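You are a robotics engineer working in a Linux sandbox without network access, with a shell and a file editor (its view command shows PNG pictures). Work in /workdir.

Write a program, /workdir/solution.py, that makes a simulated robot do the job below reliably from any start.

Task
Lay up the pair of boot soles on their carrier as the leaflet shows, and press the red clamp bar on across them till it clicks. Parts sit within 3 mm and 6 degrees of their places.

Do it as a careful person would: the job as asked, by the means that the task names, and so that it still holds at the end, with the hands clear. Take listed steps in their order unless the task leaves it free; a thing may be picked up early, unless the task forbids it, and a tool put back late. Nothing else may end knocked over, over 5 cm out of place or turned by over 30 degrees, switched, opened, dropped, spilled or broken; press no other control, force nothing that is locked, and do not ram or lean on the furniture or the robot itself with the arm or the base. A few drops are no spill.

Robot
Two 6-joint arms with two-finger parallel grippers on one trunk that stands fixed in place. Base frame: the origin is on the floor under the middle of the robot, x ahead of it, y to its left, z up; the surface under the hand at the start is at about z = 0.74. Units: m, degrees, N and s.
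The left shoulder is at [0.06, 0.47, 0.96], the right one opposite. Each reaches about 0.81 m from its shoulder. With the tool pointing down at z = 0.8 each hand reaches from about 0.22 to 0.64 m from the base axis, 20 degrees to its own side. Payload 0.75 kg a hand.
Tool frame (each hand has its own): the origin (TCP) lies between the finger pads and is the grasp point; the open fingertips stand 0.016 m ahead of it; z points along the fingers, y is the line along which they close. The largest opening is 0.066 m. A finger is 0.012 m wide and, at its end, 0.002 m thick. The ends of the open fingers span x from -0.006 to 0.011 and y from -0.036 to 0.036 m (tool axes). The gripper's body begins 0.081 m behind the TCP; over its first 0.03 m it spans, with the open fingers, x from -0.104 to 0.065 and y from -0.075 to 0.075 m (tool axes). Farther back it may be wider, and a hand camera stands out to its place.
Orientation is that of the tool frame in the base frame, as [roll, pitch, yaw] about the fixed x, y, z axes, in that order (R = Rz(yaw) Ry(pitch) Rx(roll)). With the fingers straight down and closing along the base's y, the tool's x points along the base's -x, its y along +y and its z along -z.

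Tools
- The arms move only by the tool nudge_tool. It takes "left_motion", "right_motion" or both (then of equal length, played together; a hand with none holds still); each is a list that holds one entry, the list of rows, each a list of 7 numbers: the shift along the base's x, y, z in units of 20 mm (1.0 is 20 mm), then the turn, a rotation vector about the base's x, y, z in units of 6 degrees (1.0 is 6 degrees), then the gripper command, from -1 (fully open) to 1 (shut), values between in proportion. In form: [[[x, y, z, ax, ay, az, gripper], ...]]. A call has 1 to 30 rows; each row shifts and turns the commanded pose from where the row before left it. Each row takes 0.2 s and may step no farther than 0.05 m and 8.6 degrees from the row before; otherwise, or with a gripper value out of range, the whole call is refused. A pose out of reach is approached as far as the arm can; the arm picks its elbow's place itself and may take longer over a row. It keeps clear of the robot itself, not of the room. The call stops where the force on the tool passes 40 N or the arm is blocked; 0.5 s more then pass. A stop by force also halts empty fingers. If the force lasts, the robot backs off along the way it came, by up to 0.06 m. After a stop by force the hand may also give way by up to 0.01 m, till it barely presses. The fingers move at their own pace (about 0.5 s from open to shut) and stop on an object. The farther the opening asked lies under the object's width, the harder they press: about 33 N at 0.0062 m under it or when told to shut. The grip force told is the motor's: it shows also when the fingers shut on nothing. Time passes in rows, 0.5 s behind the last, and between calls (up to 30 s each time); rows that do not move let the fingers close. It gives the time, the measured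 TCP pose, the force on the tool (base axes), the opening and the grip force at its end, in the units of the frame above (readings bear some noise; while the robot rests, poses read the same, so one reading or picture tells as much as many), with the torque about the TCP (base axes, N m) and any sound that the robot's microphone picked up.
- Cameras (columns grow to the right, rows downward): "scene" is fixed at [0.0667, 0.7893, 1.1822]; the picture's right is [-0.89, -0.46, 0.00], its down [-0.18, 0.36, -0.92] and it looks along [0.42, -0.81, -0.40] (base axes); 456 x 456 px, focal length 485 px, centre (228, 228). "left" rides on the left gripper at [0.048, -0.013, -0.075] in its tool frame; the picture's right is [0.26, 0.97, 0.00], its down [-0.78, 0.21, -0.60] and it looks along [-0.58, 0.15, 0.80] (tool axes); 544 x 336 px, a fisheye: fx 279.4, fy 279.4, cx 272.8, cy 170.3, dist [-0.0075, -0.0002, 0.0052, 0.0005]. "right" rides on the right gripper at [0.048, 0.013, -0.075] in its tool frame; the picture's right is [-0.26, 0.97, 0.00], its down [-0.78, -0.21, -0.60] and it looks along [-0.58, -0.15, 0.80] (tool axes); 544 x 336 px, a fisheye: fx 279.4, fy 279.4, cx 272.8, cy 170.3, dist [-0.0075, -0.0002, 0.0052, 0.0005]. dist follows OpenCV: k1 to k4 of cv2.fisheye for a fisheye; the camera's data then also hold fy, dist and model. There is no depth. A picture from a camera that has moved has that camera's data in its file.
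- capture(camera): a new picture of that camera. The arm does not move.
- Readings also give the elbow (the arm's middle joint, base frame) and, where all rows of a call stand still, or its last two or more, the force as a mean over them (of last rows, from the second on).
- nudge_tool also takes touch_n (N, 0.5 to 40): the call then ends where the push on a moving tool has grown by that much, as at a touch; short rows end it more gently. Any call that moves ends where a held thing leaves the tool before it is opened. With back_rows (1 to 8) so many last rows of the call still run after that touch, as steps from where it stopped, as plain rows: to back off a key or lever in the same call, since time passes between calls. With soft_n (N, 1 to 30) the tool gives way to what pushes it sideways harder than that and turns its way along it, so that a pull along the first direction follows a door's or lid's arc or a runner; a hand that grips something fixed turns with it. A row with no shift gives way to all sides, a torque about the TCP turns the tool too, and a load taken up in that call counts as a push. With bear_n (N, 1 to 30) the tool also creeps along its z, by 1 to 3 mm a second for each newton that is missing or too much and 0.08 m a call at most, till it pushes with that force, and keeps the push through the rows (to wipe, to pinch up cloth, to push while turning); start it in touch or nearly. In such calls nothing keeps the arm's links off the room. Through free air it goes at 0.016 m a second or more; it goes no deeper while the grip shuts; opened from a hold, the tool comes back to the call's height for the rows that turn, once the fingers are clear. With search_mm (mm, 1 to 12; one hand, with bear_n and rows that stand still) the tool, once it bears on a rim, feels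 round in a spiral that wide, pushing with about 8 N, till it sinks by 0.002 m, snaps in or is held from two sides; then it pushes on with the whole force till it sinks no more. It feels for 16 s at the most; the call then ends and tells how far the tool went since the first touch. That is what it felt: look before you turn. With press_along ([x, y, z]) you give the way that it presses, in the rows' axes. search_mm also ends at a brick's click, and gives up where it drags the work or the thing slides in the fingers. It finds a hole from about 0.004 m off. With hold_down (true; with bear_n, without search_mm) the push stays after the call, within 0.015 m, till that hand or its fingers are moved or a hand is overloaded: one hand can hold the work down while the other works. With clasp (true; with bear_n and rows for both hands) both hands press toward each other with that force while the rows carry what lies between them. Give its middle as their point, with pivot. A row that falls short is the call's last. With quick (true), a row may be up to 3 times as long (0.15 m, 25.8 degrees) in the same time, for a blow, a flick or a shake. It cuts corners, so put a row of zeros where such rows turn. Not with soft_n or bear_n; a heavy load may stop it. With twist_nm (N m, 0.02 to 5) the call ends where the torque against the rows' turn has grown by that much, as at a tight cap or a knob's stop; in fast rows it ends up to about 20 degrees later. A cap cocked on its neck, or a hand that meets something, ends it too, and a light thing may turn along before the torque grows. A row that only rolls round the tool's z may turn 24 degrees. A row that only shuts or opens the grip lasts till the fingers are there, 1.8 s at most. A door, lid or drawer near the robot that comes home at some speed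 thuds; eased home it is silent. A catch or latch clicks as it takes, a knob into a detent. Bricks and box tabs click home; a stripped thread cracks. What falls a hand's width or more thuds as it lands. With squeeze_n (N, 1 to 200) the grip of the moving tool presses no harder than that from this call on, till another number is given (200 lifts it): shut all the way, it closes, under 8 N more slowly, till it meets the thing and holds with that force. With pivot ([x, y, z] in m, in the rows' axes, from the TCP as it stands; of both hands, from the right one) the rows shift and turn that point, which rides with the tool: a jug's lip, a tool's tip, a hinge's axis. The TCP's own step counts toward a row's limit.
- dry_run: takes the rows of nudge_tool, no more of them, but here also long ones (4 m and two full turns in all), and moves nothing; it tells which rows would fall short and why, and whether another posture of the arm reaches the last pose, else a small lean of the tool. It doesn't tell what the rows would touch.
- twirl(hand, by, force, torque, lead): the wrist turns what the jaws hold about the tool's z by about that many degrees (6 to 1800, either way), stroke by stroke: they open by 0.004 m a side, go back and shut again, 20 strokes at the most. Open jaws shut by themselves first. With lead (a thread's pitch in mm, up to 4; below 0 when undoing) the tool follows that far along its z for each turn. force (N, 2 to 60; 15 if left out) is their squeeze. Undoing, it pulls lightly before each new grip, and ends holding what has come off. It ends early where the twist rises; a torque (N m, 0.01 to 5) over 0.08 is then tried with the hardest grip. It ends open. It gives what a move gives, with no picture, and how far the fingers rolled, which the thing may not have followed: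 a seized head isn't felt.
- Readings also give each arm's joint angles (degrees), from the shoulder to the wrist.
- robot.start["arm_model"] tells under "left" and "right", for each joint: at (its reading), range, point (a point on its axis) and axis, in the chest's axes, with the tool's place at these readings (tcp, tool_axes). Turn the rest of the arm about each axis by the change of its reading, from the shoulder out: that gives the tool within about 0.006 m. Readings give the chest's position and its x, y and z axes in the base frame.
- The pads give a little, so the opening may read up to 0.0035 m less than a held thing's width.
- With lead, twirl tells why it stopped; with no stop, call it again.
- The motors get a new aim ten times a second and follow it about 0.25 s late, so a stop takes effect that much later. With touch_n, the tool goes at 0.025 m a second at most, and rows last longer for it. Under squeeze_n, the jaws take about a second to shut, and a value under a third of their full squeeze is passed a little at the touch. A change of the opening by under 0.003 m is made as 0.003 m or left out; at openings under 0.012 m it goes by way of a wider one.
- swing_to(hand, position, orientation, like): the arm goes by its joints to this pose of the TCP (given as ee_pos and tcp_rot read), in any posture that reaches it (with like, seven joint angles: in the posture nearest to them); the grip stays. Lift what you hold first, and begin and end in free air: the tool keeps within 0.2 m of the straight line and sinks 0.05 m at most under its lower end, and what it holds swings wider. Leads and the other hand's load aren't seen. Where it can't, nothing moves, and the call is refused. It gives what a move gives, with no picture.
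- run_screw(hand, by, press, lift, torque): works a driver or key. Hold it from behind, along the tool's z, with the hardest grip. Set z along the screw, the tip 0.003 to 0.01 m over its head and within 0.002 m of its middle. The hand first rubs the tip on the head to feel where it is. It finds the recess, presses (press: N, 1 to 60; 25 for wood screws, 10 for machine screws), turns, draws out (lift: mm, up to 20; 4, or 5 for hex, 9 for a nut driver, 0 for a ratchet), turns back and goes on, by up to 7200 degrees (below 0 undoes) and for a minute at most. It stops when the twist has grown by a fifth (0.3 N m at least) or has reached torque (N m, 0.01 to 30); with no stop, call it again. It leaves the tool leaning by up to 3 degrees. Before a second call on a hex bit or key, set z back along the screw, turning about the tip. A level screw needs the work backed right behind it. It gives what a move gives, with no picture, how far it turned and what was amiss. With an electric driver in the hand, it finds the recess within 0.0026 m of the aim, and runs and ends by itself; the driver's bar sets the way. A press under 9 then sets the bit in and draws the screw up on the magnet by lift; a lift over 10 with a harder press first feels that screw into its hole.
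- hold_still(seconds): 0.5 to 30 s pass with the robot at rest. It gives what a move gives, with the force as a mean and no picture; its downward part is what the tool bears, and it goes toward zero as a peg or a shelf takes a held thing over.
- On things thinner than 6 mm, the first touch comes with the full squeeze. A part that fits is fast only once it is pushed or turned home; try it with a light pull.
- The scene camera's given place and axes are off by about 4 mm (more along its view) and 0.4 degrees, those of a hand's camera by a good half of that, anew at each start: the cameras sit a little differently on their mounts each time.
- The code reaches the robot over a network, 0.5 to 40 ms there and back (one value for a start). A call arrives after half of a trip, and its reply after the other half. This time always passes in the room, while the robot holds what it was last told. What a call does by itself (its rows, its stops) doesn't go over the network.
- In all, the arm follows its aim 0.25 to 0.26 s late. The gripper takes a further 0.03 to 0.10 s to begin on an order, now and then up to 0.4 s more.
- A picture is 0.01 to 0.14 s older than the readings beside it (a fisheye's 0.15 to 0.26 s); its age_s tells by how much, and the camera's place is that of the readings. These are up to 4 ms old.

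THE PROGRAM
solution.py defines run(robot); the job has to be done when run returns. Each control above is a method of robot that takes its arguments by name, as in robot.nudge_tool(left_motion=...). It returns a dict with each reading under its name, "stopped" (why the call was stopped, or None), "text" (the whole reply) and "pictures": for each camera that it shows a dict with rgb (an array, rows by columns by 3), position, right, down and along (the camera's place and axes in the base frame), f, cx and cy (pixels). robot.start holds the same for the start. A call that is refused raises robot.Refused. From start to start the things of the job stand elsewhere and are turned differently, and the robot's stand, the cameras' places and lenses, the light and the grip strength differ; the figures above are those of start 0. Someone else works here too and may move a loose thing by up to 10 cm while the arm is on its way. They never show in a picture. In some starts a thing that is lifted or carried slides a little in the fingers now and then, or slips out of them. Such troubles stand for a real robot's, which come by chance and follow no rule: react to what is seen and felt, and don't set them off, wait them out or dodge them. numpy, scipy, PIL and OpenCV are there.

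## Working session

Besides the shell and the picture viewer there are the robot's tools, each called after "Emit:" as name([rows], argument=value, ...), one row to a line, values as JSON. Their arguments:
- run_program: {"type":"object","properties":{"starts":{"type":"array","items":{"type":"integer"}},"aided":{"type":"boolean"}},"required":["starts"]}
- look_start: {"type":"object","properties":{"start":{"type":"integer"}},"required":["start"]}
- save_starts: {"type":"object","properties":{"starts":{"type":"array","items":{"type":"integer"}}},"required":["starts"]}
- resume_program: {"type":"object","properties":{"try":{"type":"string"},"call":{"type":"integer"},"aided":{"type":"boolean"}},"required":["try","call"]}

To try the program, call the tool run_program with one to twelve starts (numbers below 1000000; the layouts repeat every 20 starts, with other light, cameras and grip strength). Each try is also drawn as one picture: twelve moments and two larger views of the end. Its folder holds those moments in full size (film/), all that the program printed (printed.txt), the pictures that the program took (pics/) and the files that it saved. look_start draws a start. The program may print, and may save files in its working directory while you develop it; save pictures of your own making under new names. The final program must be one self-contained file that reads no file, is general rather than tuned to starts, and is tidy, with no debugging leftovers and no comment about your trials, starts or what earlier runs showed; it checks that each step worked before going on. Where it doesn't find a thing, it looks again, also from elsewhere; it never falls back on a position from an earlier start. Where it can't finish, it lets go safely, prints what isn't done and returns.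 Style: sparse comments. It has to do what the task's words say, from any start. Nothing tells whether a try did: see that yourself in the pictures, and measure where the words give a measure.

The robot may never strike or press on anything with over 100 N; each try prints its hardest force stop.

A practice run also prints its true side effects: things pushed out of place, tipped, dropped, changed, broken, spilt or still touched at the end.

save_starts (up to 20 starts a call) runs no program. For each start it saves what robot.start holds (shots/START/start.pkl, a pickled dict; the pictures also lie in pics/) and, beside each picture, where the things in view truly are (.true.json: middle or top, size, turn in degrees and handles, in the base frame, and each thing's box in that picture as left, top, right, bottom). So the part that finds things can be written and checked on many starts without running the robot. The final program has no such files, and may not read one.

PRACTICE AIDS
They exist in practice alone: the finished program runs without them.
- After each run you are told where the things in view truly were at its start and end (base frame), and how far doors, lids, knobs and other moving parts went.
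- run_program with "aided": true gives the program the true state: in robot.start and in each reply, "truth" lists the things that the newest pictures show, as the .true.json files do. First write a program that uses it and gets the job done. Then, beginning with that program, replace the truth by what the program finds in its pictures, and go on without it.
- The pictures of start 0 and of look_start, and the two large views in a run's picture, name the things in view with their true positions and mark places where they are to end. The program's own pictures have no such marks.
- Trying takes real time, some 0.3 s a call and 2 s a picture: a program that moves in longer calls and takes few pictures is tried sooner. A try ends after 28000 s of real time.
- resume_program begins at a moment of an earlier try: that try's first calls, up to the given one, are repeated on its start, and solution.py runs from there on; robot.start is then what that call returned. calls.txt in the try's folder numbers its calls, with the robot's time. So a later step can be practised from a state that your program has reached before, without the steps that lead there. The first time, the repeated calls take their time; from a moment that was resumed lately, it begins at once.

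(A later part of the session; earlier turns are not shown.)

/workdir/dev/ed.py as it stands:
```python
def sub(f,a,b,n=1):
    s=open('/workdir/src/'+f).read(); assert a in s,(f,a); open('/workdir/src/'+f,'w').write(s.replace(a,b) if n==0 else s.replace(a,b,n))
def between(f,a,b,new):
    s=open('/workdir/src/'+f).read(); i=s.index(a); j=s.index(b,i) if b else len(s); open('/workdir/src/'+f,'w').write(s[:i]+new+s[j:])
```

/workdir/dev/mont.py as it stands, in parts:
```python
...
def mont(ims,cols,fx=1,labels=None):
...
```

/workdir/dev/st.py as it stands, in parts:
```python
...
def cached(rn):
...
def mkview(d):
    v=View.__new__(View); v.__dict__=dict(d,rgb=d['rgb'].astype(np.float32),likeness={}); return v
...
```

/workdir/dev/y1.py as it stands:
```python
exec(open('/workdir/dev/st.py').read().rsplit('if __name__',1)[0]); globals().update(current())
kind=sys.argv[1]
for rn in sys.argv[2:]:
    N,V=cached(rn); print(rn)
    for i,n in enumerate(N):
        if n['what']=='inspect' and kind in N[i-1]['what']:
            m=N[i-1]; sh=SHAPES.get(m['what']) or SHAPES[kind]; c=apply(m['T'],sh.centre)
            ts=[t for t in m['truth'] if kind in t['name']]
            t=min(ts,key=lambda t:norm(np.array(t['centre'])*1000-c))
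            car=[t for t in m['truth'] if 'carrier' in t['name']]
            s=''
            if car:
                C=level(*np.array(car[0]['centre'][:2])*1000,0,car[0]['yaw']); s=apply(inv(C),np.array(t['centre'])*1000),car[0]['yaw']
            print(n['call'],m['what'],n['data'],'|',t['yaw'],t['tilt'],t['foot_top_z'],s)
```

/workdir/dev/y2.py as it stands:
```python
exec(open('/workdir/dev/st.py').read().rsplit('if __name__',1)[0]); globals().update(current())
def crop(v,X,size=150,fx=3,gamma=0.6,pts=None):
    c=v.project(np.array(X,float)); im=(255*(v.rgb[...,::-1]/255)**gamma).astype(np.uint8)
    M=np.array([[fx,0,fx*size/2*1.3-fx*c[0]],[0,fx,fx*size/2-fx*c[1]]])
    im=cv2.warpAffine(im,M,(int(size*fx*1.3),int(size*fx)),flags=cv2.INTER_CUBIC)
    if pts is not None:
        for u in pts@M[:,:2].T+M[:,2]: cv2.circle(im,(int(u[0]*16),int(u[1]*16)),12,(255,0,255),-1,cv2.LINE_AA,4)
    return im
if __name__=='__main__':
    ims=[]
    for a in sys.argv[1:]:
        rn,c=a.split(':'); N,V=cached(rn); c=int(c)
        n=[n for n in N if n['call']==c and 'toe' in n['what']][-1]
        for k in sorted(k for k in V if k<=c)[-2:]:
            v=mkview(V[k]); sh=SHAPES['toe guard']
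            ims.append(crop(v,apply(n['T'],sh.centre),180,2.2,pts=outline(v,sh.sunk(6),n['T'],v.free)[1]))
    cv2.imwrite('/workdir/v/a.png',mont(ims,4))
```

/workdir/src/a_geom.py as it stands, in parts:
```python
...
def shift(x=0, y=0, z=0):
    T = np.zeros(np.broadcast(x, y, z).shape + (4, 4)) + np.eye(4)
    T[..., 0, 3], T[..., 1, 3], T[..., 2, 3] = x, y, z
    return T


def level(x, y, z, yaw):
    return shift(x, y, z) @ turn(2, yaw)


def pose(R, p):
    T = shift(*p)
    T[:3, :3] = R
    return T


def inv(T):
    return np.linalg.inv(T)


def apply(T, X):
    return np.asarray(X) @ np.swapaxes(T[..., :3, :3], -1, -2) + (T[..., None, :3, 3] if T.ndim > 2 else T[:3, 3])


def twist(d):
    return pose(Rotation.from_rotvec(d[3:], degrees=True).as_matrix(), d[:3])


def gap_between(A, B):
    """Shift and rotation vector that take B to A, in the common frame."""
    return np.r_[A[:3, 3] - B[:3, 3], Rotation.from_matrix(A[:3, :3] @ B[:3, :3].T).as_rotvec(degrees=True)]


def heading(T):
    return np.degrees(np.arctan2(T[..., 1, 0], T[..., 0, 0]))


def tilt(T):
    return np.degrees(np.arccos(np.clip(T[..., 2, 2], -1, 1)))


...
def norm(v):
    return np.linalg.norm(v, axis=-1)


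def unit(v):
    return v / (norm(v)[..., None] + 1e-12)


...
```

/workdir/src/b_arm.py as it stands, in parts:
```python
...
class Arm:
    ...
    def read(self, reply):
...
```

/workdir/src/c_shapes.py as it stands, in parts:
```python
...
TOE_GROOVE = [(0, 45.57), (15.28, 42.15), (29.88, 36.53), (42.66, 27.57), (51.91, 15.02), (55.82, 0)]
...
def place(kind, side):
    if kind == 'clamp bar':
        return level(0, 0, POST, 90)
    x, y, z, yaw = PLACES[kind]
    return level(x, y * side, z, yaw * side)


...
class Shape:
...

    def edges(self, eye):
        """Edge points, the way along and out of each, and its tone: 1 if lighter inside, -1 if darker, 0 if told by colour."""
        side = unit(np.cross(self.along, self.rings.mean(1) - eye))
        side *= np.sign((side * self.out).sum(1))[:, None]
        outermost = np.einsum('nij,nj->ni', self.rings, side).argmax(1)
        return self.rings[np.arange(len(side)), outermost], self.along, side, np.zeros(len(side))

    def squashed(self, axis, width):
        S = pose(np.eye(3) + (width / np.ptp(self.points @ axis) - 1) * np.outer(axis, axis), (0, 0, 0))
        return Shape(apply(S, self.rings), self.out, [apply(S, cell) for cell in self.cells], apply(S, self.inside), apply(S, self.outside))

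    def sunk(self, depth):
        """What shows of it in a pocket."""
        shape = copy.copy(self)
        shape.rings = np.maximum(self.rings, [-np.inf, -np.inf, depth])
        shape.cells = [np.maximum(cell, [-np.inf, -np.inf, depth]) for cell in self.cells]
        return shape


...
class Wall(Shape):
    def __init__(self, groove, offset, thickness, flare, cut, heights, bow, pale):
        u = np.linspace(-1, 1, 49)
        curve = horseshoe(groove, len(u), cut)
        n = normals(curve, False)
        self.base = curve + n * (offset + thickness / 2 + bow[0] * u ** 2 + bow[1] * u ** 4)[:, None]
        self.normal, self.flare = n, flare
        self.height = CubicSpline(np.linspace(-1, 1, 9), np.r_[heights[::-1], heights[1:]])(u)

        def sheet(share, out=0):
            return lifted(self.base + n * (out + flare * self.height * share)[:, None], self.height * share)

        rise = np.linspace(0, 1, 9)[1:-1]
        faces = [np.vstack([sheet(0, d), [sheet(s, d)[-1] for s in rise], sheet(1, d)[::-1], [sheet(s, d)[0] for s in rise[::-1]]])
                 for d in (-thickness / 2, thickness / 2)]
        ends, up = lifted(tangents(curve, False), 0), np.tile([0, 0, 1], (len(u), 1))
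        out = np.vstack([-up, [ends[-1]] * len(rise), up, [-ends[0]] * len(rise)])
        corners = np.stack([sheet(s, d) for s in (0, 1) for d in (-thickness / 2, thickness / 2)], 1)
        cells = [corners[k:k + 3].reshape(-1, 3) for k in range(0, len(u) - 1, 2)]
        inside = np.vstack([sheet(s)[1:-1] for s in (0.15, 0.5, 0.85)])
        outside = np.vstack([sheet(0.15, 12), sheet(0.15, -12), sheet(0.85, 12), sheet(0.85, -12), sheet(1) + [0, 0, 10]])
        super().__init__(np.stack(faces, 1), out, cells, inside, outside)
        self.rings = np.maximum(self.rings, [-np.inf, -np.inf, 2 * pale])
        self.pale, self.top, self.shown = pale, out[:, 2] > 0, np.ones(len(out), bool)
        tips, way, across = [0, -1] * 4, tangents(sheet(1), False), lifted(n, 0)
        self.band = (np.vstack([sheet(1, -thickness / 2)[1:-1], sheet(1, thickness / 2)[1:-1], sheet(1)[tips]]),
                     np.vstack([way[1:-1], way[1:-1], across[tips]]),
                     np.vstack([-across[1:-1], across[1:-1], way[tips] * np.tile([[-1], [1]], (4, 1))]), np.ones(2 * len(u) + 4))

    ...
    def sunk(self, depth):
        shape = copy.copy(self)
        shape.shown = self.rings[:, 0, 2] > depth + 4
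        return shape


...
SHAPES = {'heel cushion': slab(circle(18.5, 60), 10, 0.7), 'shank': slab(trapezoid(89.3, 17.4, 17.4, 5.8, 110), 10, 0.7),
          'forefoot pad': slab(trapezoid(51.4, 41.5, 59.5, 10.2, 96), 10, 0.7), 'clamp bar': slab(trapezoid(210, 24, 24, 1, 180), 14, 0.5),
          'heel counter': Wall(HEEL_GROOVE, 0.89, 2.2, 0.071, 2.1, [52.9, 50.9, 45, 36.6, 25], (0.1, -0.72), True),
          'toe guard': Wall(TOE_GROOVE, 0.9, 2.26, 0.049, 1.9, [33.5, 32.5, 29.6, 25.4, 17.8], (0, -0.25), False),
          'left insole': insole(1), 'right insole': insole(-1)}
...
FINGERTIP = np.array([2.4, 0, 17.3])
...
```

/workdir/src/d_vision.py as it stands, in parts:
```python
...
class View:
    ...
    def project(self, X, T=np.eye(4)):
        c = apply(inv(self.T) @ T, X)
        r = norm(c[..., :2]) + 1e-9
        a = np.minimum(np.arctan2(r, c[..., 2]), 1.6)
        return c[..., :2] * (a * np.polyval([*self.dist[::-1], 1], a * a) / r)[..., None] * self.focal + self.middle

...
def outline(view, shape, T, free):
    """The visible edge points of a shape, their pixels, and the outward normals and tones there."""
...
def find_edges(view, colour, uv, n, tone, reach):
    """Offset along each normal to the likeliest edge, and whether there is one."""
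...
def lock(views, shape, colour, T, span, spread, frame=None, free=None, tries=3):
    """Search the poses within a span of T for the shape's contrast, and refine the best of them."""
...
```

View /workdir/v/a.png

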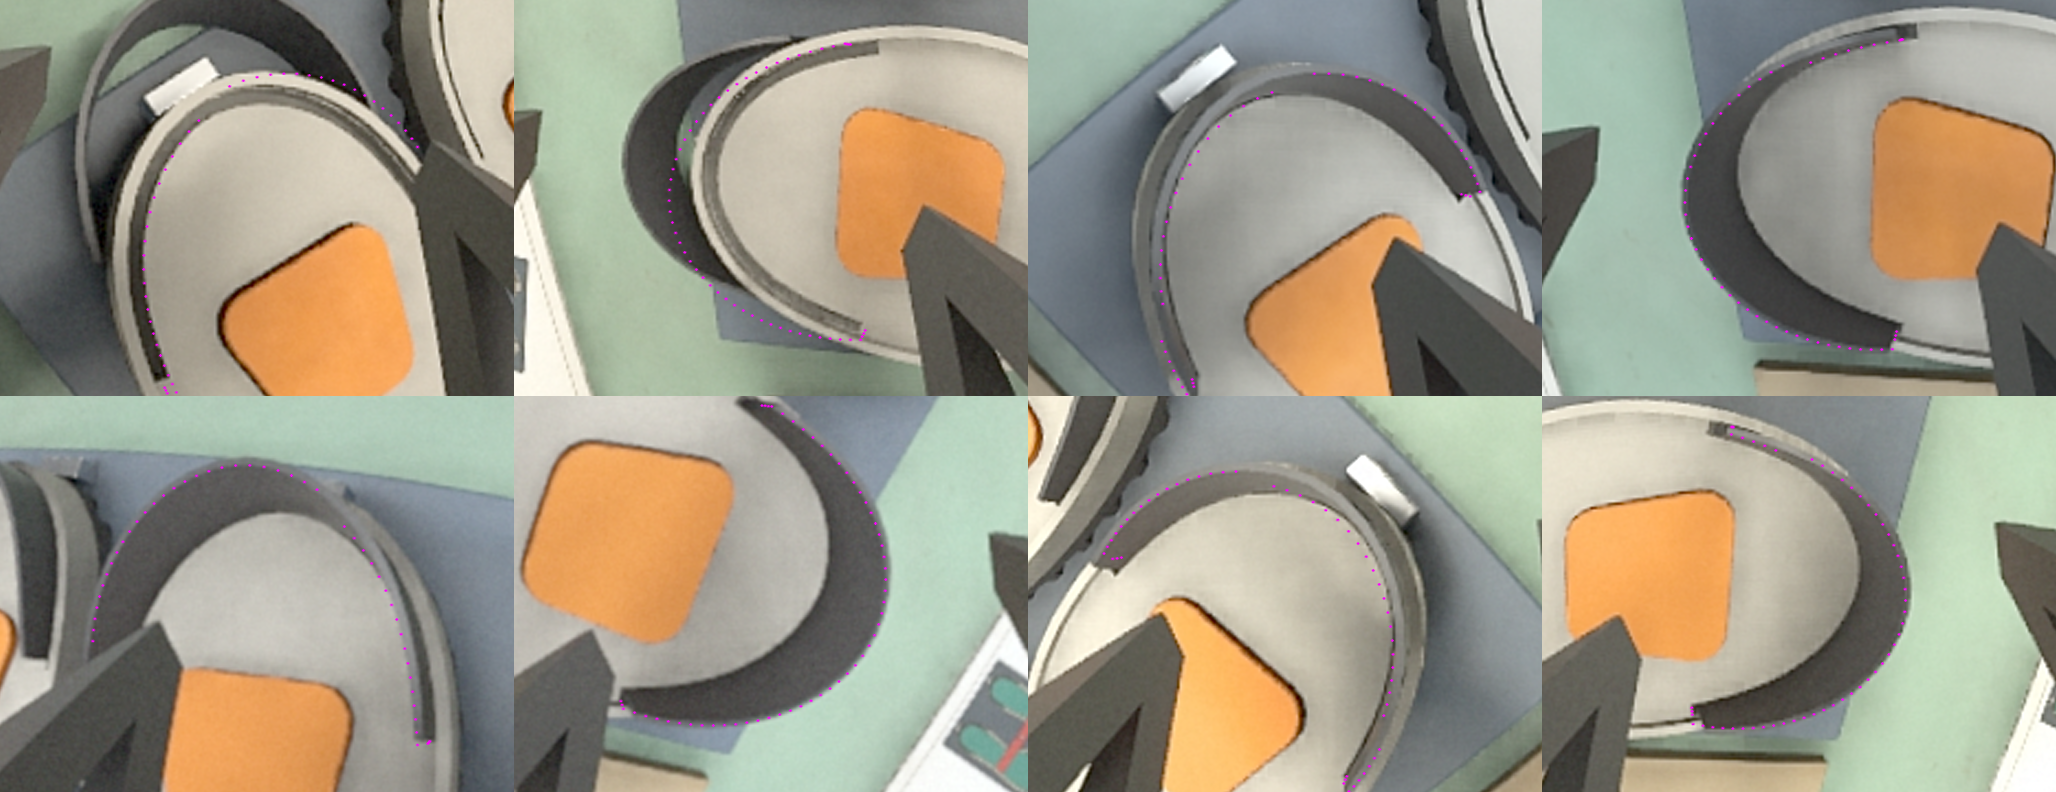

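```bash
cd /workdir; cat > dev/y4.py <<'E'
exec(open('/workdir/dev/y2.py').read().rsplit('if __name__',1)[0])
ims=[]
for a in sys.argv[2:]:
    rn,c=a.split(':'); N,V=cached(rn); c=int(c)
    n=[n for n in N if n['call']==c and 'held' in n['what']][-1]
    v=mkview(V[c]); v.T=n['viewT']; sh=SHAPES[sys.argv[1]]
    ims.append(crop(v,apply(n['T'],sh.centre),230,2.2,pts=outline(v,sh,n['T'],v.free)[1]))
cv2.imwrite('/workdir/v/a.png',mont(ims,3))
E
python3 dev/y4.py 'toe guard' 019_start0:283 019_start0:285 019_start0:295 019_start14:410 019_start14:412 019_start14:434
```

```text
(no output)
```

View /workdir/v/a.png

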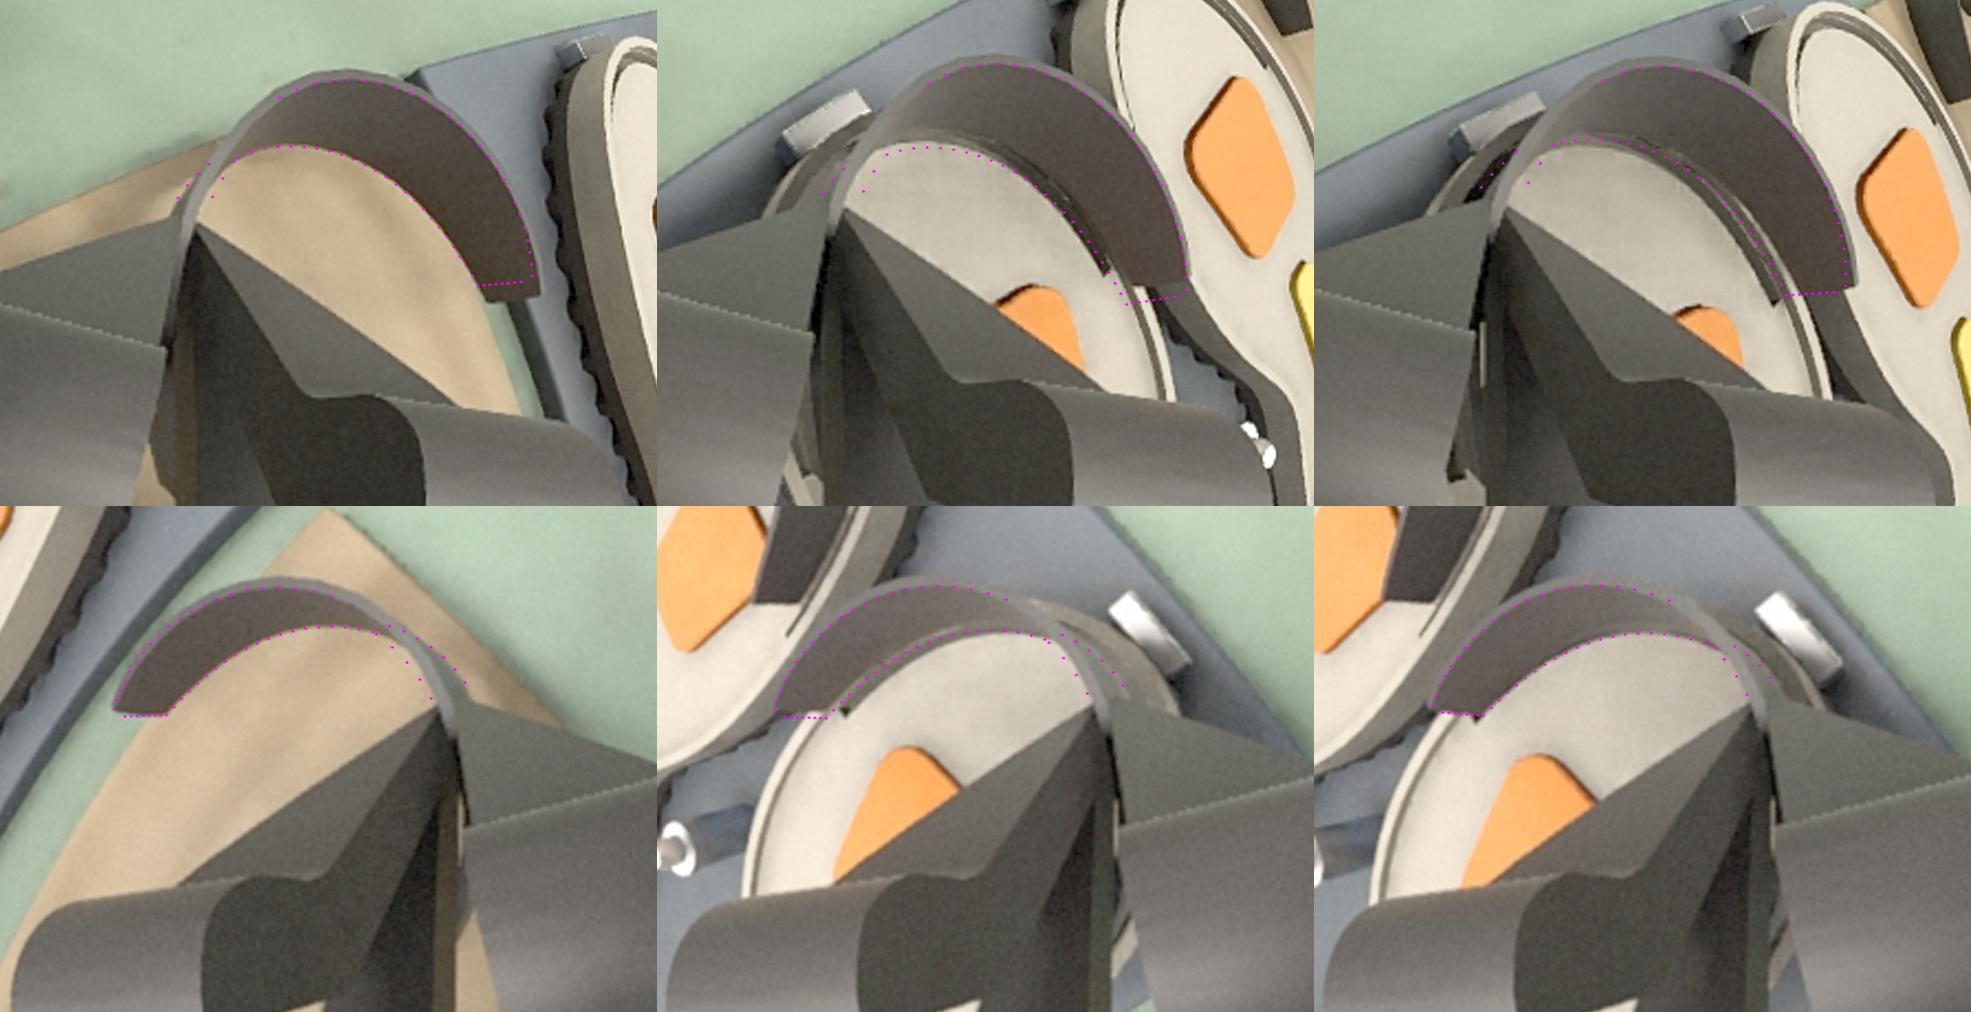

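```bash
cd /workdir; python3 - <<'E'
exec(open('/workdir/dev/ed.py').read())
between('src/c_shapes.py','''    def edges(self, eye):
        """From near by, the top of a pale wall''','''    def sunk(self, depth):
        shape = copy.copy(self)
        shape.shown''','''    def edges(self, eye):
        """From near by, the top shows as a band: lighter than the wall's faces and, on a dark wall, darker than what lies behind."""
        edges = super().edges(eye)
        if norm(eye) > 260:
            return [a[self.shown] for a in edges]
        X, _, out = self.band
        tone = np.where(self.pale | ((unit(eye - X) * out).sum(1) > 0.08), 1, -1)
        return [np.concatenate([a[self.shown & ~self.top], b]) for a, b in zip(edges, (*self.band, tone))]

''')
sub('src/c_shapes.py',''', way[tips] * np.tile([[-1], [1]], (4, 1))]), np.ones(2 * len(u) + 4))''',''', way[tips] * np.tile([[-1], [1]], (4, 1))]))''')
E
cat dev/ed.py; sed -n '/^class Wall/,/^def insole/p' src/c_shapes.py | tail -30
```

```text
def sub(f,a,b,n=1):
    s=open('/workdir/src/'+f).read(); assert a in s,(f,a); open('/workdir/src/'+f,'w').write(s.replace(a,b) if n==0 else s.replace(a,b,n))
def between(f,a,b,new):
    s=open('/workdir/src/'+f).read(); i=s.index(a); j=s.index(b,i) if b else len(s); open('/workdir/src/'+f,'w').write(s[:i]+new+s[j:])
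        faces = [np.vstack([sheet(0, d), [sheet(s, d)[-1] for s in rise], sheet(1, d)[::-1], [sheet(s, d)[0] for s in rise[::-1]]])
                 for d in (-thickness / 2, thickness / 2)]
        ends, up = lifted(tangents(curve, False), 0), np.tile([0, 0, 1], (len(u), 1))
        out = np.vstack([-up, [ends[-1]] * len(rise), up, [-ends[0]] * len(rise)])
        corners = np.stack([sheet(s, d) for s in (0, 1) for d in (-thickness / 2, thickness / 2)], 1)
        cells = [corners[k:k + 3].reshape(-1, 3) for k in range(0, len(u) - 1, 2)]
        inside = np.vstack([sheet(s)[1:-1] for s in (0.15, 0.5, 0.85)])
        outside = np.vstack([sheet(0.15, 12), sheet(0.15, -12), sheet(0.85, 12), sheet(0.85, -12), sheet(1) + [0, 0, 10]])
        super().__init__(np.stack(faces, 1), out, cells, inside, outside)
        self.rings = np.maximum(self.rings, [-np.inf, -np.inf, 2 * pale])
        self.pale, self.top, self.shown = pale, out[:, 2] > 0, np.ones(len(out), bool)
        tips, way, across = [0, -1] * 4, tangents(sheet(1), False), lifted(n, 0)
        self.band = (np.vstack([sheet(1, -thickness / 2)[1:-1], sheet(1, thickness / 2)[1:-1], sheet(1)[tips]]),
                     np.vstack([way[1:-1], way[1:-1], across[tips]]),
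                     np.vstack([-across[1:-1], across[1:-1], way[tips] * np.tile([[-1], [1]], (4, 1))]), np.ones(2 * len(u) + 4))

    def edges(self, eye):
        """From near by, the top of a pale wall shows as a bright band."""
        edges = super().edges(eye)
        if self.pale and norm(eye) < 260:
            return [np.concatenate([a[self.shown & ~self.top], b]) for a, b in zip(edges, self.band)]
        return [a[self.shown] for a in edges]

    def sunk(self, depth):
        shape = copy.copy(self)
        shape.shown = self.rings[:, 0, 2] > depth + 4
        return shape


def insole(side):Traceback (most recent call last):
  File "<stdin>", line 2, in <module>
  File "<string>", line 4, in between
FileNotFoundError: [Errno 2] No such file or directory: '/workdir/src/src/c_shapes.py'
```

```bash
cd /workdir; python3 - <<'E'
exec(open('/workdir/dev/ed.py').read())
between('c_shapes.py','''    def edges(self, eye):
        """From near by, the top of a pale wall''','''    def sunk(self, depth):
        shape = copy.copy(self)
        shape.shown''','''    def edges(self, eye):
        """From near by, the top shows as a band: lighter than the wall's faces and, on a dark wall, darker than what lies behind."""
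        edges = super().edges(eye)
        if norm(eye) > 260:
            return [a[self.shown] for a in edges]
        X, _, out = self.band
        tone = np.where(self.pale | ((unit(eye - X) * out).sum(1) > 0.08), 1, -1)
        return [np.concatenate([a[self.shown & ~self.top], b]) for a, b in zip(edges, (*self.band, tone))]

''')
sub('c_shapes.py',''', way[tips] * np.tile([[-1], [1]], (4, 1))]), np.ones(2 * len(u) + 4))''',''', way[tips] * np.tile([[-1], [1]], (4, 1))]))''')
E
cat > dev/y5.py <<'E'
exec(open('/workdir/dev/bundle.py').read())
runs=['019_start%d'%k for k in (0,3,5,7,8,14)]
D=[]
for rn in runs:
    N,V=cached(rn)
    for i,n in enumerate(N):
        if n['call']<38: continue
        if 'toe guard' in n['what']:
            sh=SHAPES['toe guard']; c=apply(n['T'],sh.centre); ts=[t for t in n['truth'] if 'toe' in t['name']]
            if not ts: continue
            t=min(ts,key=lambda t:norm(np.array(t['centre'])*1000-c))
            if i+1<len(N) and N[i+1]['what']=='inspect' and t['tilt']==0 and t['foot_top_z'][0]==0.772:
                side=1 if 'left' in n['what'] else -1
                ks=sorted(k for k in V if k<=n['call'])[-2:]; D.append(dict(views=[mkview(V[k]) for k in ks],T=n['C']@place('toe guard',side),mode='seated',name=n['what'],C=n['C'],side=side,id=(rn,n['call'])))
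            elif (N[i-1]['what']=='plan' or N[i-2]['what']=='plan') and t['tilt']==0 and n['T'][2,3]<758 and n['share']>.6:
                v=mkview(V[n['call']]); v.T=n['viewT']; D.append(dict(views=[v],T=level(*n['T'][:3,3],heading(n['T'])),mode='board',name=n['what'],z=t['foot_top_z'][0]*1000,id=(rn,n['call'])))
        if n['what']=='held' and n['part'] and 'toe' in n['part'] and any(m['what']=='shut' for m in N[i-2:i]):
            v=mkview(V[n['call']]); v.T=n['viewT']; D.append(dict(views=[v],T=n['T'],mode='held',name=n['part'],tool=n['tool'],id=(rn,n['call'])))
    del N,V
pickle.dump([dict(d,views=[dict(v.__dict__,rgb=v.rgb.astype(np.uint8)) for v in d['views']]) for d in D],open('/tmp/toe.pkl','wb'))
print([ (m,sum(d['mode']==m for d in D)) for m in ('seated','board','held')])
E
python3 dev/y5.py
```

```text
[('seated', 14), ('board', 10), ('held', 27)]
```

```bash
cd /workdir; cat > dev/y6.py <<'E'
exec(open('/workdir/dev/y2.py').read().rsplit('if __name__',1)[0])
D=pickle.load(open('/tmp/toe.pkl','rb'))
for d in D: d['views']=[mkview(v) for v in d['views']]
def make(p): return Wall(TOE_GROOVE,p[0],p[1],p[2]/100,p[3],list(p[4:9]),p[9:11],False)
p=np.array([0.9,2.26,4.9,1.9,33.5,32.5,29.6,25.4,17.8,0,-0.25]); sig=np.array([.5,.3,2,2,.5,1,1,1,2,1,1])
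def relock(p):
    sh=make(p)
    for d in D:
        if d['mode']=='held':
            f=lock(d['views'],sh,'black',d['T'],[6,0,6,0,6,6],[6,2,6,3,5,5],d['tool']@shift(*FINGERTIP),tries=6); d['T']=f.T; d['share']=f.share
    print(np.round([d['share'] for d in D if d['mode']=='held'],2))
def solve(D,p,iters=4):
    p=np.array(p,float); p0=p.copy(); steps=.05
    for it in range(iters):
        n=len(p); H=np.diag(np.r_[1/np.square(sig),np.zeros(6*len(D))]); b=np.r_[(p0-p)/np.square(sig),np.zeros(6*len(D))]; res={}
        shapes=[make(p)]+[make(p+np.eye(n)[k]*steps) for k in range(n)]
        for j,d in enumerate(D):
            S=[s.sunk(6) if d['mode']=='seated' else s for s in shapes]; sl=np.r_[np.arange(n),n+6*j+np.arange(6)]; T=d['T']
            fr=pose(np.eye(3),T[:3,3])
            for v in d['views']:
                eye=apply(inv(T),v.T[:3,3]); E=[s.edges(eye)[0] for s in S]
                if len({len(e) for e in E})>1: continue
                X,uv,nn,tone=outline(v,S[0],T,v.free); idx=np.array([norm(E[0]-x).argmin() for x in X])
                off,ok=find_edges(v,'black',uv,nn,tone,4 if it<2 else 2.5)
                J=[((v.project(e[idx],T)-uv)*nn).sum(1)/steps for e in E[1:]]+[((v.project(X,fr@twist(np.eye(6)[k]*.01)@inv(fr)@T)-uv)*nn).sum(1)*100 for k in range(6)]
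                J=np.array(J).T; w=ok/(1+(off/(1.2 if it<2 else .6))**2)/.8**2
                H[np.ix_(sl,sl)]+=J.T*w@J; b[sl]+=J.T*w@off; res.setdefault(d['mode'],[]).extend(off[ok])
            sp=np.array({'seated':[5,5,.3,.2,.2,5],'board':[9,9,2.5,.5,.5,9],'held':[9,9,99,99,99,99]}[d['mode']]); z0=d.setdefault('z',T[2,3])
            away=np.r_[0,0,T[2,3]-z0,gap_between(T,level(0,0,0,heading(T)))[3:5],0]
            H[sl[n:],sl[n:]]+=1/sp**2; b[sl[n:]]-=away/sp**2
        x=np.linalg.solve(H,b); p+=x[:n]
        for j,d in enumerate(D): fr=pose(np.eye(3),d['T'][:3,3]); d['T']=fr@twist(x[n+6*j:n+6*j+6])@inv(fr)@d['T']
    print(np.round(p,2).tolist(),{m:round(np.median(np.abs(r)),2) for m,r in res.items()},'sd',np.sqrt(np.diag(inv(H))[:n]))
    for m in('seated','board'): print(m,np.array([d['T'][2,3]-d['z'] for d in D if d['mode']==m]))
    return p
for k in range(3):
    relock(p); p=solve(D,p)
for d in D:
    if d['mode']=='seated': print(d['id'],d['side'],gap_between(inv(d['C']@place('toe guard',d['side']))@d['T'],np.eye(4)))
sh=make(p); H=[d for d in D if d['mode']=='held']
for d in H:
    G=inv(d['tool'])@d['T']; W=apply(G,sh.inside); k=norm(W-[2.4,0,10]).argmin(); nn=G[:3,:3]@np.r_[sh.normal[k%47+1],-sh.flare]
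    print(d['id'],round(d['share'],2),W[k],nn,round(tilt(d['T']),1))
ims=[crop(d['views'][-1],apply(d['T'],sh.centre),230,2.1,pts=outline(d['views'][-1],sh.sunk(6) if d['mode']=='seated' else sh,d['T'],d['views'][-1].free)[1]) for d in [H[0],H[8],H[16],H[22],[d for d in D if d['mode']=='seated'][2],[d for d in D if d['mode']=='board'][2]]]
cv2.imwrite('/workdir/v/a.png',mont(ims,3))
E
python3 dev/y6.py
```

```text
[0.66 0.72 0.55 0.75 0.81 0.75 0.74 0.63 0.7  0.77 0.63 0.69 0.59 0.52 0.69 0.77 0.65 0.71 0.73 0.66 0.66 0.71 0.7  0.74 0.79 0.36 0.49]
[1.05, 2.01, 4.55, 0.88, 34.55, 33.58, 30.28, 25.96, 18.53, 0.28, -0.44] {'held': np.float64(0.24), 'board': np.float64(0.42), 'seated': np.float64(0.62)} sd [0.06 0.02 0.18 0.08 0.1  0.09 0.08 0.07 0.1  0.18 0.18]
seated [ 0.09  0.01  0.19 -0.09  0.65  0.18  0.15  0.43 -0.36 -0.27  0.37  0.07 -0.19  0.57]
board [-2.49 -0.92 -0.53 -1.45 -0.95  0.31  1.46  0.26  0.81  1.08]
[0.74 0.72 0.58 0.75 0.8  0.79 0.77 0.68 0.69 0.78 0.65 0.71 0.57 0.54 0.68 0.76 0.65 0.73 0.72 0.67 0.67 0.71 0.77 0.75 0.82 0.47 0.49]
[1.13, 2.01, 4.57, 0.85, 34.76, 33.69, 30.37, 26.12, 18.93, 0.37, -0.61] {'held': np.float64(0.25), 'board': np.float64(0.35), 'seated': np.float64(0.55)} sd [0.3  0.02 0.18 0.3  0.1  0.09 0.08 0.07 0.1  0.52 0.31]
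seated [ 0.02 -0.06  0.08 -0.04  0.88 -0.   -0.06  0.52 -0.31 -0.14  0.26  0.03 -0.12  0.51]
board [-2.75 -1.24 -0.51 -3.37 -1.31  0.13  1.14 -0.19  0.63  1.03]
[0.74 0.71 0.61 0.74 0.8  0.79 0.77 0.68 0.69 0.79 0.65 0.7  0.57 0.5  0.67 0.76 0.52 0.72 0.74 0.69 0.68 0.72 0.76 0.75 0.82 0.54 0.63]
[1.1, 2.01, 4.71, 0.83, 34.75, 33.63, 30.33, 26.09, 19.02, 0.48, -0.72] {'held': np.float64(0.24), 'board': np.float64(0.35), 'seated': np.float64(0.54)} sd [0.3  0.02 0.18 0.3  0.1  0.09 0.08 0.07 0.1  0.52 0.31]
seated [-0.01 -0.01  0.09  0.    0.97 -0.03 -0.07  0.4  -0.29 -0.18  0.14  0.04 -0.06  0.47]
board [-3.02 -1.38 -0.55 -3.71 -1.41  0.18  0.97 -0.18  0.74  1.03]
('019_start0', 354) -1 [ 0.24  0.33 -0.01 -0.13 -0.03 -1.79]
('019_start0', 372) -1 [ 0.07  0.27 -0.01 -0.12 -0.04 -1.02]
('019_start3', 293) 1 [ 0.2   0.02  0.09  0.09 -0.02 -0.64]
('019_start3', 318) -1 [ 0.12  0.54  0.   -0.19 -0.06 -0.65]
('019_start3', 361) -1 [-0.49  0.03  0.97  0.13 -0.29  0.75]
('019_start5', 230) 1 [ 0.41  0.12 -0.03  0.03  0.01  0.69]
('019_start5', 248) 1 [ 0.7   0.19 -0.07  0.05 -0.02 -0.3 ]
('019_start5', 269) -1 [ 0.75 -0.05  0.4   0.04 -0.15 -1.22]
('019_start5', 337) -1 [-0.78  0.76 -0.29  0.02  0.04  0.7 ]
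('019_start7', 231) 1 [ 0.59  0.37 -0.18 -0.07  0.14 -0.81]
('019_start7', 274) 1 [ 0.27  1.12  0.14 -0.09 -0.18 -2.27]
('019_start7', 311) -1 [-0.29 -0.39  0.04 -0.03 -0.05 -0.01]
('019_start8', 502) -1 [ 1.13  0.09 -0.06  0.02 -0.04  1.41]
('019_start14', 345) 1 [-0.09 -0.47  0.47  0.12 -0.14  2.54]
('019_start0', 283) 0.74 [ 0.33 -0.7  13.44] [ 0.   -1.   -0.04] 3.1
('019_start0', 343) 0.71 [-0.89  1.39 14.  ] [-0.    1.    0.03] 2.9
('019_start0', 361) 0.61 [ 0.59  2.34 12.96] [ 0.04  1.   -0.03] 2.4
('019_start3', 274) 0.74 [ 2.21 -0.58  5.1 ] [-0.07 -1.   -0.03] 0.5
('019_start3', 302) 0.8 [3.93 0.63 9.95] [-0.02  1.   -0.03] 0.9
('019_start3', 326) 0.79 [-0.24 -1.51 13.31] [ 0.04 -1.    0.04] 2.1
('019_start5', 219) 0.77 [ 3.48 -0.71 10.19] [-0.01 -1.   -0.02] 0.6
('019_start5', 237) 0.68 [ 0.56  0.01 12.15] [-0.06 -1.   -0.03] 0.4
('019_start5', 257) 0.69 [ 1.42  0.5  12.14] [-0.02  1.   -0.06] 17.2
('019_start5', 278) 0.79 [ 3.28 -0.72 12.08] [ 0.02 -1.   -0.02] 1.9
('019_start5', 326) 0.65 [ 3.01  1.07 10.25] [0.01 1.   0.01] 1.1
('019_start7', 208) 0.7 [ 5.14 -1.11  7.36] [-0.02 -1.    0.01] 1.1
('019_start7', 238) 0.57 [ 1.69 -0.15 10.19] [ 0.01 -1.   -0.04] 3.6
('019_start7', 263) 0.5 [ 1.58 -1.22 12.69] [ 0.19 -0.98  0.04] 8.1
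('019_start7', 282) 0.67 [ 0.84  0.32 14.37] [-0.03 -1.   -0.04] 10.4
('019_start7', 300) 0.76 [4.41 1.06 8.78] [ 0.02  1.   -0.01] 0.4
('019_start7', 318) 0.52 [ 1.87  1.21 12.28] [ 0.06  1.   -0.05] 2.6
('019_start8', 328) 0.72 [ 3.11  1.5  13.28] [-0.02  1.   -0.01] 1.3
('019_start8', 374) 0.74 [ 4.91  0.48 11.12] [ 0.03  1.   -0.06] 10.3
('019_start8', 420) 0.69 [ 4.05  1.28 13.45] [ 0.02  1.   -0.  ] 0.8
('019_start8', 467) 0.68 [ 4.14 -0.58 13.1 ] [ 0.01 -1.   -0.06] 2.4
('019_start14', 275) 0.72 [0.52 0.88 8.9 ] [-0.01  1.   -0.03] 1.4
('019_start14', 322) 0.76 [ 1.4   1.06 15.49] [ 0.01  1.   -0.  ] 0.0
('019_start14', 352) 0.75 [4.31 0.98 9.27] [0.01 1.   0.01] 3.1
('019_start14', 410) 0.82 [ 1.75  0.88 15.15] [ 0.04  1.   -0.01] 3.6
('019_start14', 485) 0.54 [-16.29  -7.95  52.19] [0.06 0.97 0.22] 4.9
('019_start14', 550) 0.63 [2.66 1.07 6.96] [-0.03  1.   -0.02] 4.7
```

View /workdir/v/a.png

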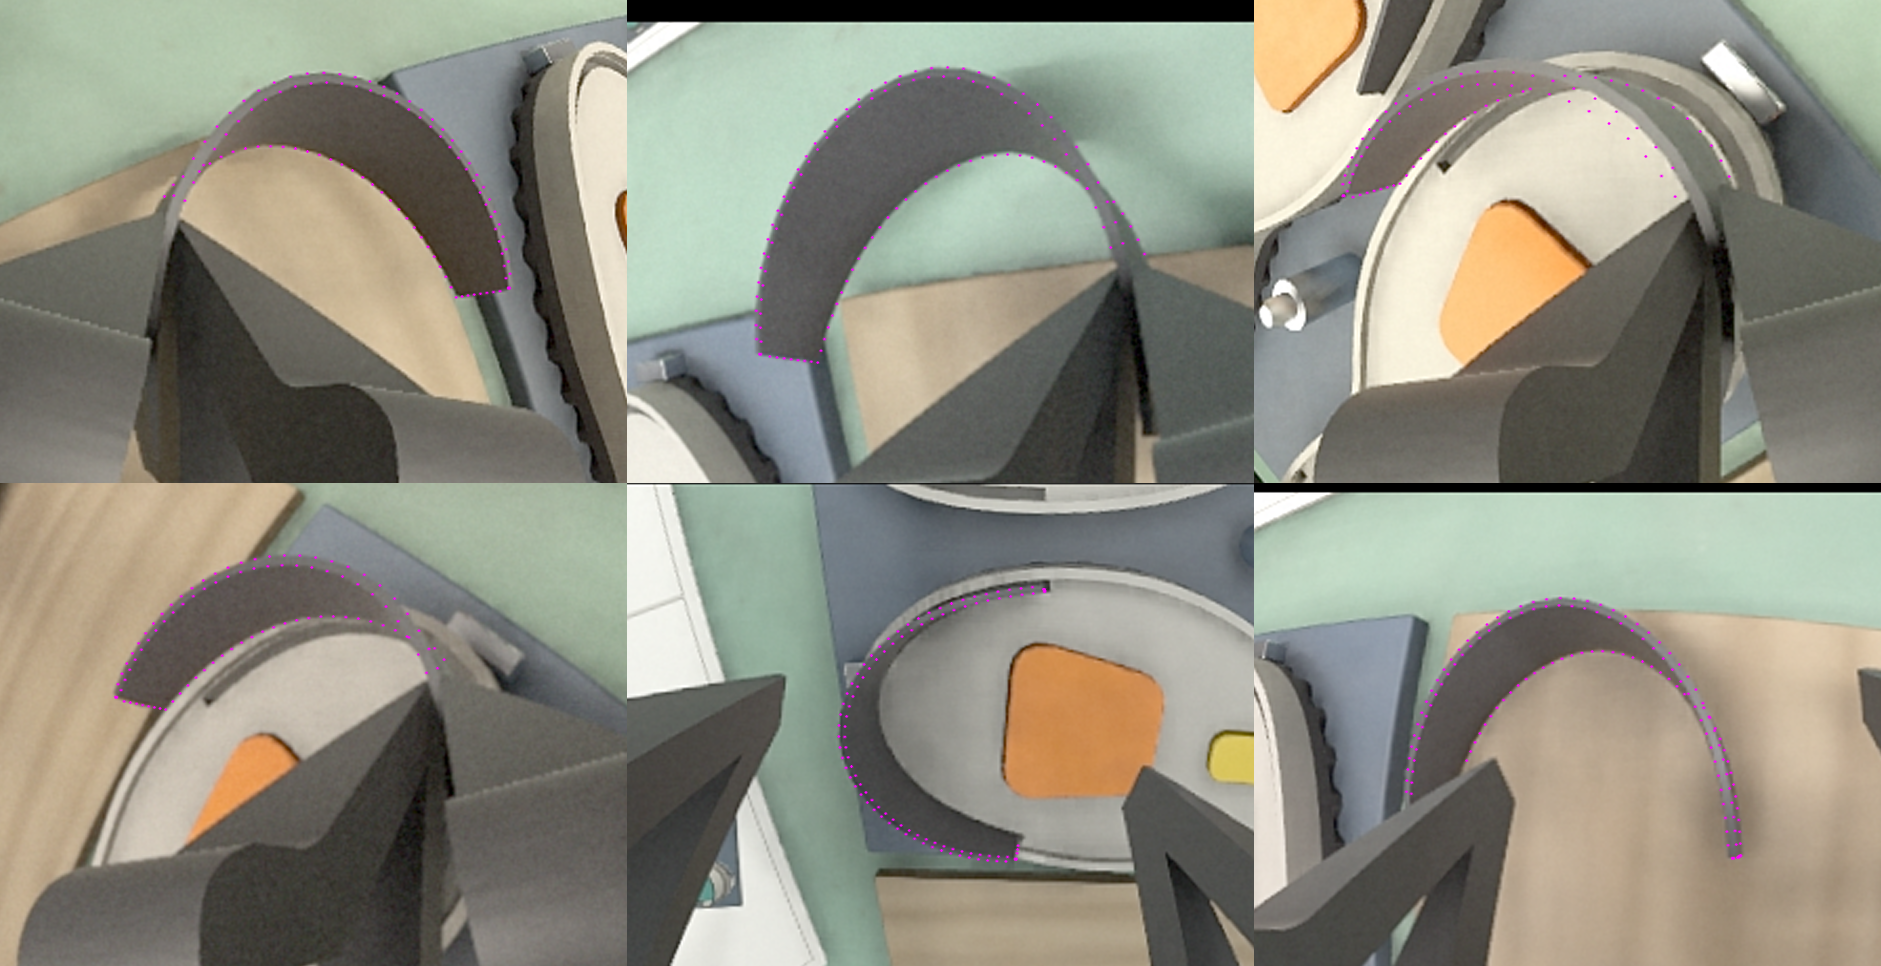

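```bash
cd /workdir; python3 - <<'E'
exec(open('/workdir/dev/ed.py').read())
sub('c_shapes.py',"Wall(TOE_GROOVE, 0.9, 2.26, 0.049, 1.9, [33.5, 32.5, 29.6, 25.4, 17.8], (0, -0.25), False)","Wall(TOE_GROOVE, 1.1, 2.0, 0.047, 0.85, [34.6, 33.5, 30.25, 26, 18.9], (0.45, -0.7), False)")
E
for r in 019_start{0,3,5,7,8,14} 018_start{0,3,7}; do echo $r; awk '/ plan /{p=$0} / at  /{a=$0} / shut /{s=$0; if(p~/insole/){sub(/.* plan /,"",p); sub(/.* at /,"",a); print "   ",p,"|",a,"|",s}} /held thing left/&&/TROUBLE/{print "        SLIP",$1, substr($0,index($0,"row"),8), p}' runs/$r/notes.txt; done | cut -c1-150
```

```text
019_start0
        SLIP 128 row 17 ( 119 t270 plan  right shank right 0.8 10
        SLIP 150 row 6 (r 144 t324 plan  right shank right 0.1 10
     left insole right 8.3 -15 |  [ 1.45 -0.    0.86 -0.14  0.07 -0.16] | 377 t778 shut  55.800000000000004 33.3
     left insole left 3.2 5 |  [ 2.04 -1.64  2.49 -0.12 -0.09 -0.11] | 394 t814 shut  0.0 24.2
     left insole left 3.3 5 |  [ 2.03 -2.79  3.54 -0.61 -0.26 -0.12] | 404 t831 shut  0.0 26.1
019_start3
     left insole right 8.6 35 |  [ 0.93  0.27 -0.85 -0.14 -0.09 -0.09] | 368 t763 shut  55.7 33.2
     left insole left 0.8 0 |  [ 0.82 -0.66  0.53 -0.37  0.08 -0.22] | 386 t804 shut  57.1 33.3
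     right insole left 1.1 -10 |  [-1.26 -1.16  0.4  -0.11 -0.03  0.12] | 408 t843 shut  55.7 32.9
     right insole left 0.9 15 |  [ 1.58 -1.04  0.06 -0.09 -0.06  0.02] | 428 t880 shut  55.7 31.2
        SLIP 453 row 3 (l  right insole left 0.9 15
     right insole left 0.7 10 |  [-1.91 -0.17  0.37 -0.01  0.33  0.02] | 510 t1055 shut  55.9 33.5
019_start5
     left insole right 7.3 20 |  [-0.07  0.14  0.82 -0.02  0.3  -0.11] | 343 t696 shut  55.5 33.0
        SLIP 347 row 15 (  left insole right 7.3 20
     left insole left 0.6 0 |  [ 0.33  0.32 -0.59 -0.17 -0.16 -0.12] | 383 t798 shut  55.9 33.1
     right insole left 3.7 -20 |  [ 4.17 -0.13  0.68 -0.12  0.05  0.26] | 410 t841 shut  56.599999999999994 32.8
019_start7
     left insole right 5.3 -10 |  [ 1.19 -0.07  0.25  0.21 -0.13  0.22] | 332 t715 shut  56.0 32.7
     left insole left 0.9 0 |  [ 1.24  0.24  0.48  0.04 -0.19  0.01] | 348 t748 shut  56.0 33.0
     right insole left 4.4 -10 |  [ 0.32  0.29 -0.22  0.22  0.06 -0.29] | 370 t786 shut  56.0 33.0
     right insole right 0.5 0 |  [-0.67 -0.75  0.76 -0.4   0.05 -0.03] | 386 t821 shut  55.800000000000004 32.6
019_start8
        SLIP 115 row 19 ( 106 t269 plan  right shank right 0.2 15
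     left insole right 13.1 -20 |  [ 1.1   0.09  1.14  0.05 -0.27 -0.34] | 507 t1034 shut  55.4 33.2
     left insole left 7.5 35 |  [-1.29 -1.84  0.08 -0.29  0.2  -0.49] | 524 t1069 shut  55.4 32.5
     left insole left 1.2 15 |  [ 0.05 -0.16  0.72 -0.13 -0.17 -0.16] | 542 t1108 shut  56.0 33.1
        SLIP 543 row 7 (l  left insole left 1.2 15
     right insole left 13.0 25 |  [-0.43  0.32 -0.24 -0.01  0.1   0.15] | 565 t1159 shut  55.7 33.2
        SLIP 566 row 6 (l  right insole left 13.0 25
     right insole left 12.6 25 |  [ 0.03  1.27 -1.27 -0.07  0.25  0.35] | 588 t1209 shut  56.0 33.3
     right insole right 5.9 25 |  [-0.91  0.74  0.87 -0.05  0.21  0.24] | 605 t1248 shut  55.0 33.7
019_start14
     left insole right 0.9 -5 |  [ 4.15 -0.67  1.18 -0.04 -0.32 -0.2 ] | 575 t1184 shut  56.300000000000004 33.0
     right insole left 7.4 40 |  [-1.33  1.12  0.09  0.07  0.21  0.19] | 616 t1253 shut  56.0 32.7
        SLIP 620 row 10 (  right insole left 7.4 40
     right insole left 6.9 40 |  [ 0.48 -0.24  1.2  -0.11 -0.08 -0.08] | 651 t1338 shut  54.9 32.8
     right insole right 0.9 0 |  [ 0.61  2.38 -0.72  0.07 -0.32 -0.05] | 668 t1371 shut  57.7 33.0
018_start0
018_start3
        SLIP 90 row 3 (l 83 t216 plan  left heel cushion left 0.1 10
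018_start7
```

```bash
cd /workdir; for k in insole 'heel cushion' 'clamp bar'; do python3 dev/y1.py "$k" 019_start{0,3,5,7,8,14} | grep -v ^019 | cut -c1-170; done
```

```text
403 left insole [-0.32  0.29  1.87 -0.33 -0.04  0.19  0.93] | -90.0 0 [0.782, 0.787] (array([-64.,  -1., 784.]), -90.0)
422 right insole [ 0.48 -1.26  3.99  0.27  0.07  0.15  0.86] | -90.0 0 [0.782, 0.787] (array([ 65.,   0., 784.]), -90.0)
551 right insole [ 0.41  1.15  2.17 -0.39  0.36  0.21  0.87] | -90.0 0 [0.782, 0.787] (array([ 66.,   0., 784.]), -90.0)
404 left insole [-0.49  0.59  0.76 -0.64  0.43  0.04  0.95] | -90.0 0 [0.782, 0.787] (array([-65.,   1., 784.]), -90.0)
428 right insole [ 0.1  -0.7   2.06  2.26 -0.19  0.35  0.91] | -90.0 0 [0.782, 0.787] (array([ 65.,   1., 784.]), -90.0)
365 left insole [ 0.62  0.52  2.17  2.49 -0.22  0.1   0.9 ] | -90.0 0 [0.782, 0.787] (array([-65.01,  -0.13, 784.  ]), -91.0)
399 right insole [ 0.25 -0.65  1.8   0.46  0.77 -0.24  0.9 ] | -91.0 0 [0.782, 0.787] (array([ 65.99,   1.15, 784.  ]), -91.0)
609 left insole [ 0.24 -0.92  2.04 -2.48  0.1   0.05  0.93] | -89.0 0 [0.782, 0.787] (array([-63.01,   0.1 , 784.  ]), -89.0)
685 right insole [ 1.88 -0.02  2.81  3.11 -1.16  0.54  0.92] | -89.0 0 [0.782, 0.787] (array([ 64.03,   0.88, 784.  ]), -89.0)
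55 left heel cushion [-0.57 -0.82  0.92  1.76 -1.    0.09  0.9 ] | -113.0 0 [0.772, 0.782] (array([ -74., -104.,  777.]), -90.0)
75 right heel cushion [-0.47 -0.03  2.6  -0.07  0.5  -0.06  0.89] | 78.0 6 [0.772, 0.786] (array([  74., -104.,  779.]), -90.0)
97 right heel cushion [-0.24 -0.28  1.17 -0.7  -1.02 -0.31  0.88] | 78.0 0 [0.772, 0.782] (array([  74., -104.,  777.]), -90.0)
55 left heel cushion [ 0.26 -0.21  1.05  1.38 -0.48 -0.12  0.88] | 79.0 0 [0.772, 0.782] (array([ -74., -104.,  777.]), -90.0)
85 right heel cushion [ 0.42  0.16  1.3  -0.46  1.15 -0.24  0.91] | -42.0 0 [0.772, 0.782] (array([  74., -103.,  777.]), -90.0)
60 left heel cushion [-0.99  0.23  1.19  1.26 -1.14 -0.09  0.89] | -90.0 0 [0.772, 0.782] (array([ -74., -105.,  777.]), -90.0)
81 right heel cushion [-0.34 -0.57  0.9   1.27  0.82  0.33  0.88] | 110.0 0 [0.772, 0.782] (array([  74., -104.,  777.]), -90.0)
59 left heel cushion [-0.3   0.77  0.77  0.18 -1.16 -0.11  0.88] | -90.0 0 [0.772, 0.782] (array([ -75., -104.,  777.]), -90.0)
79 right heel cushion [-0.86 -0.24  1.24 -0.98 -1.44  0.13  0.89] | -89.0 0 [0.772, 0.782] (array([  74., -104.,  777.]), -90.0)
56 left heel cushion [-0.41  0.42  0.89  0.35 -0.54 -0.08  0.83] | -96.0 0 [0.772, 0.782] (array([ -75., -104.,  777.]), -90.0)
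106 right heel cushion [0.14 0.6  0.96 0.62 0.66 0.11 0.86] | 18.0 0 [0.772, 0.782] (array([  73., -104.,  777.]), -90.0)
56 left heel cushion [-0.09 -0.01  1.01  0.52  0.95  0.11  0.89] | -91.0 0 [0.772, 0.782] (array([ -74., -104.,  777.]), -90.0)
75 right heel cushion [-0.36 -0.73  0.9   0.08 -0.76 -0.03  0.88] | -176.0 0 [0.772, 0.782] (array([  75., -104.,  777.]), -90.0)
428 clamp bar [-0.33  0.05  0.55 -0.09  0.12  0.05  0.93] | 87.0 0 [0.789, 0.803] (array([  0.,   0., 796.]), -93.0)
598 clamp bar [-1.28  1.85  2.76 -0.43  1.61 -0.24  0.89] | 89.0 0 [0.789, 0.803] (array([  0.,   0., 796.]), -90.0)
457 clamp bar [-0.46 -1.53 -1.38  0.01 -1.34  0.05  0.86] | 90.0 0 [0.789, 0.803] (array([  0.,   0., 796.]), -90.0)
418 clamp bar [-0.47  0.13  1.12 -0.23 -0.01 -0.06  0.95] | 90.0 0 [0.789, 0.803] (array([  1.  ,   0.02, 796.  ]), -91.0)
709 clamp bar [-0.75 -0.04  1.65 -0.22  0.16 -0.08  0.94] | 91.0 0 [0.789, 0.803] (array([  0.,   0., 796.]), -89.0)
```

```bash
cd /workdir; cp runs/019_start8/film.png v/f.png; python3 -c "
import cv2; im=cv2.imread('v/f.png'); print(im.shape)"; ls runs/019_start8/film
```

```text
(1000, 1280, 3)
00_0s.png
01_49s.png
02_87s.png
03_135s.png
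04_204s.png
05_295s.png
06_412s.png
07_588s.png
08_815s.png
09_955s.png
10_1122s.png
11_1290s.png
```

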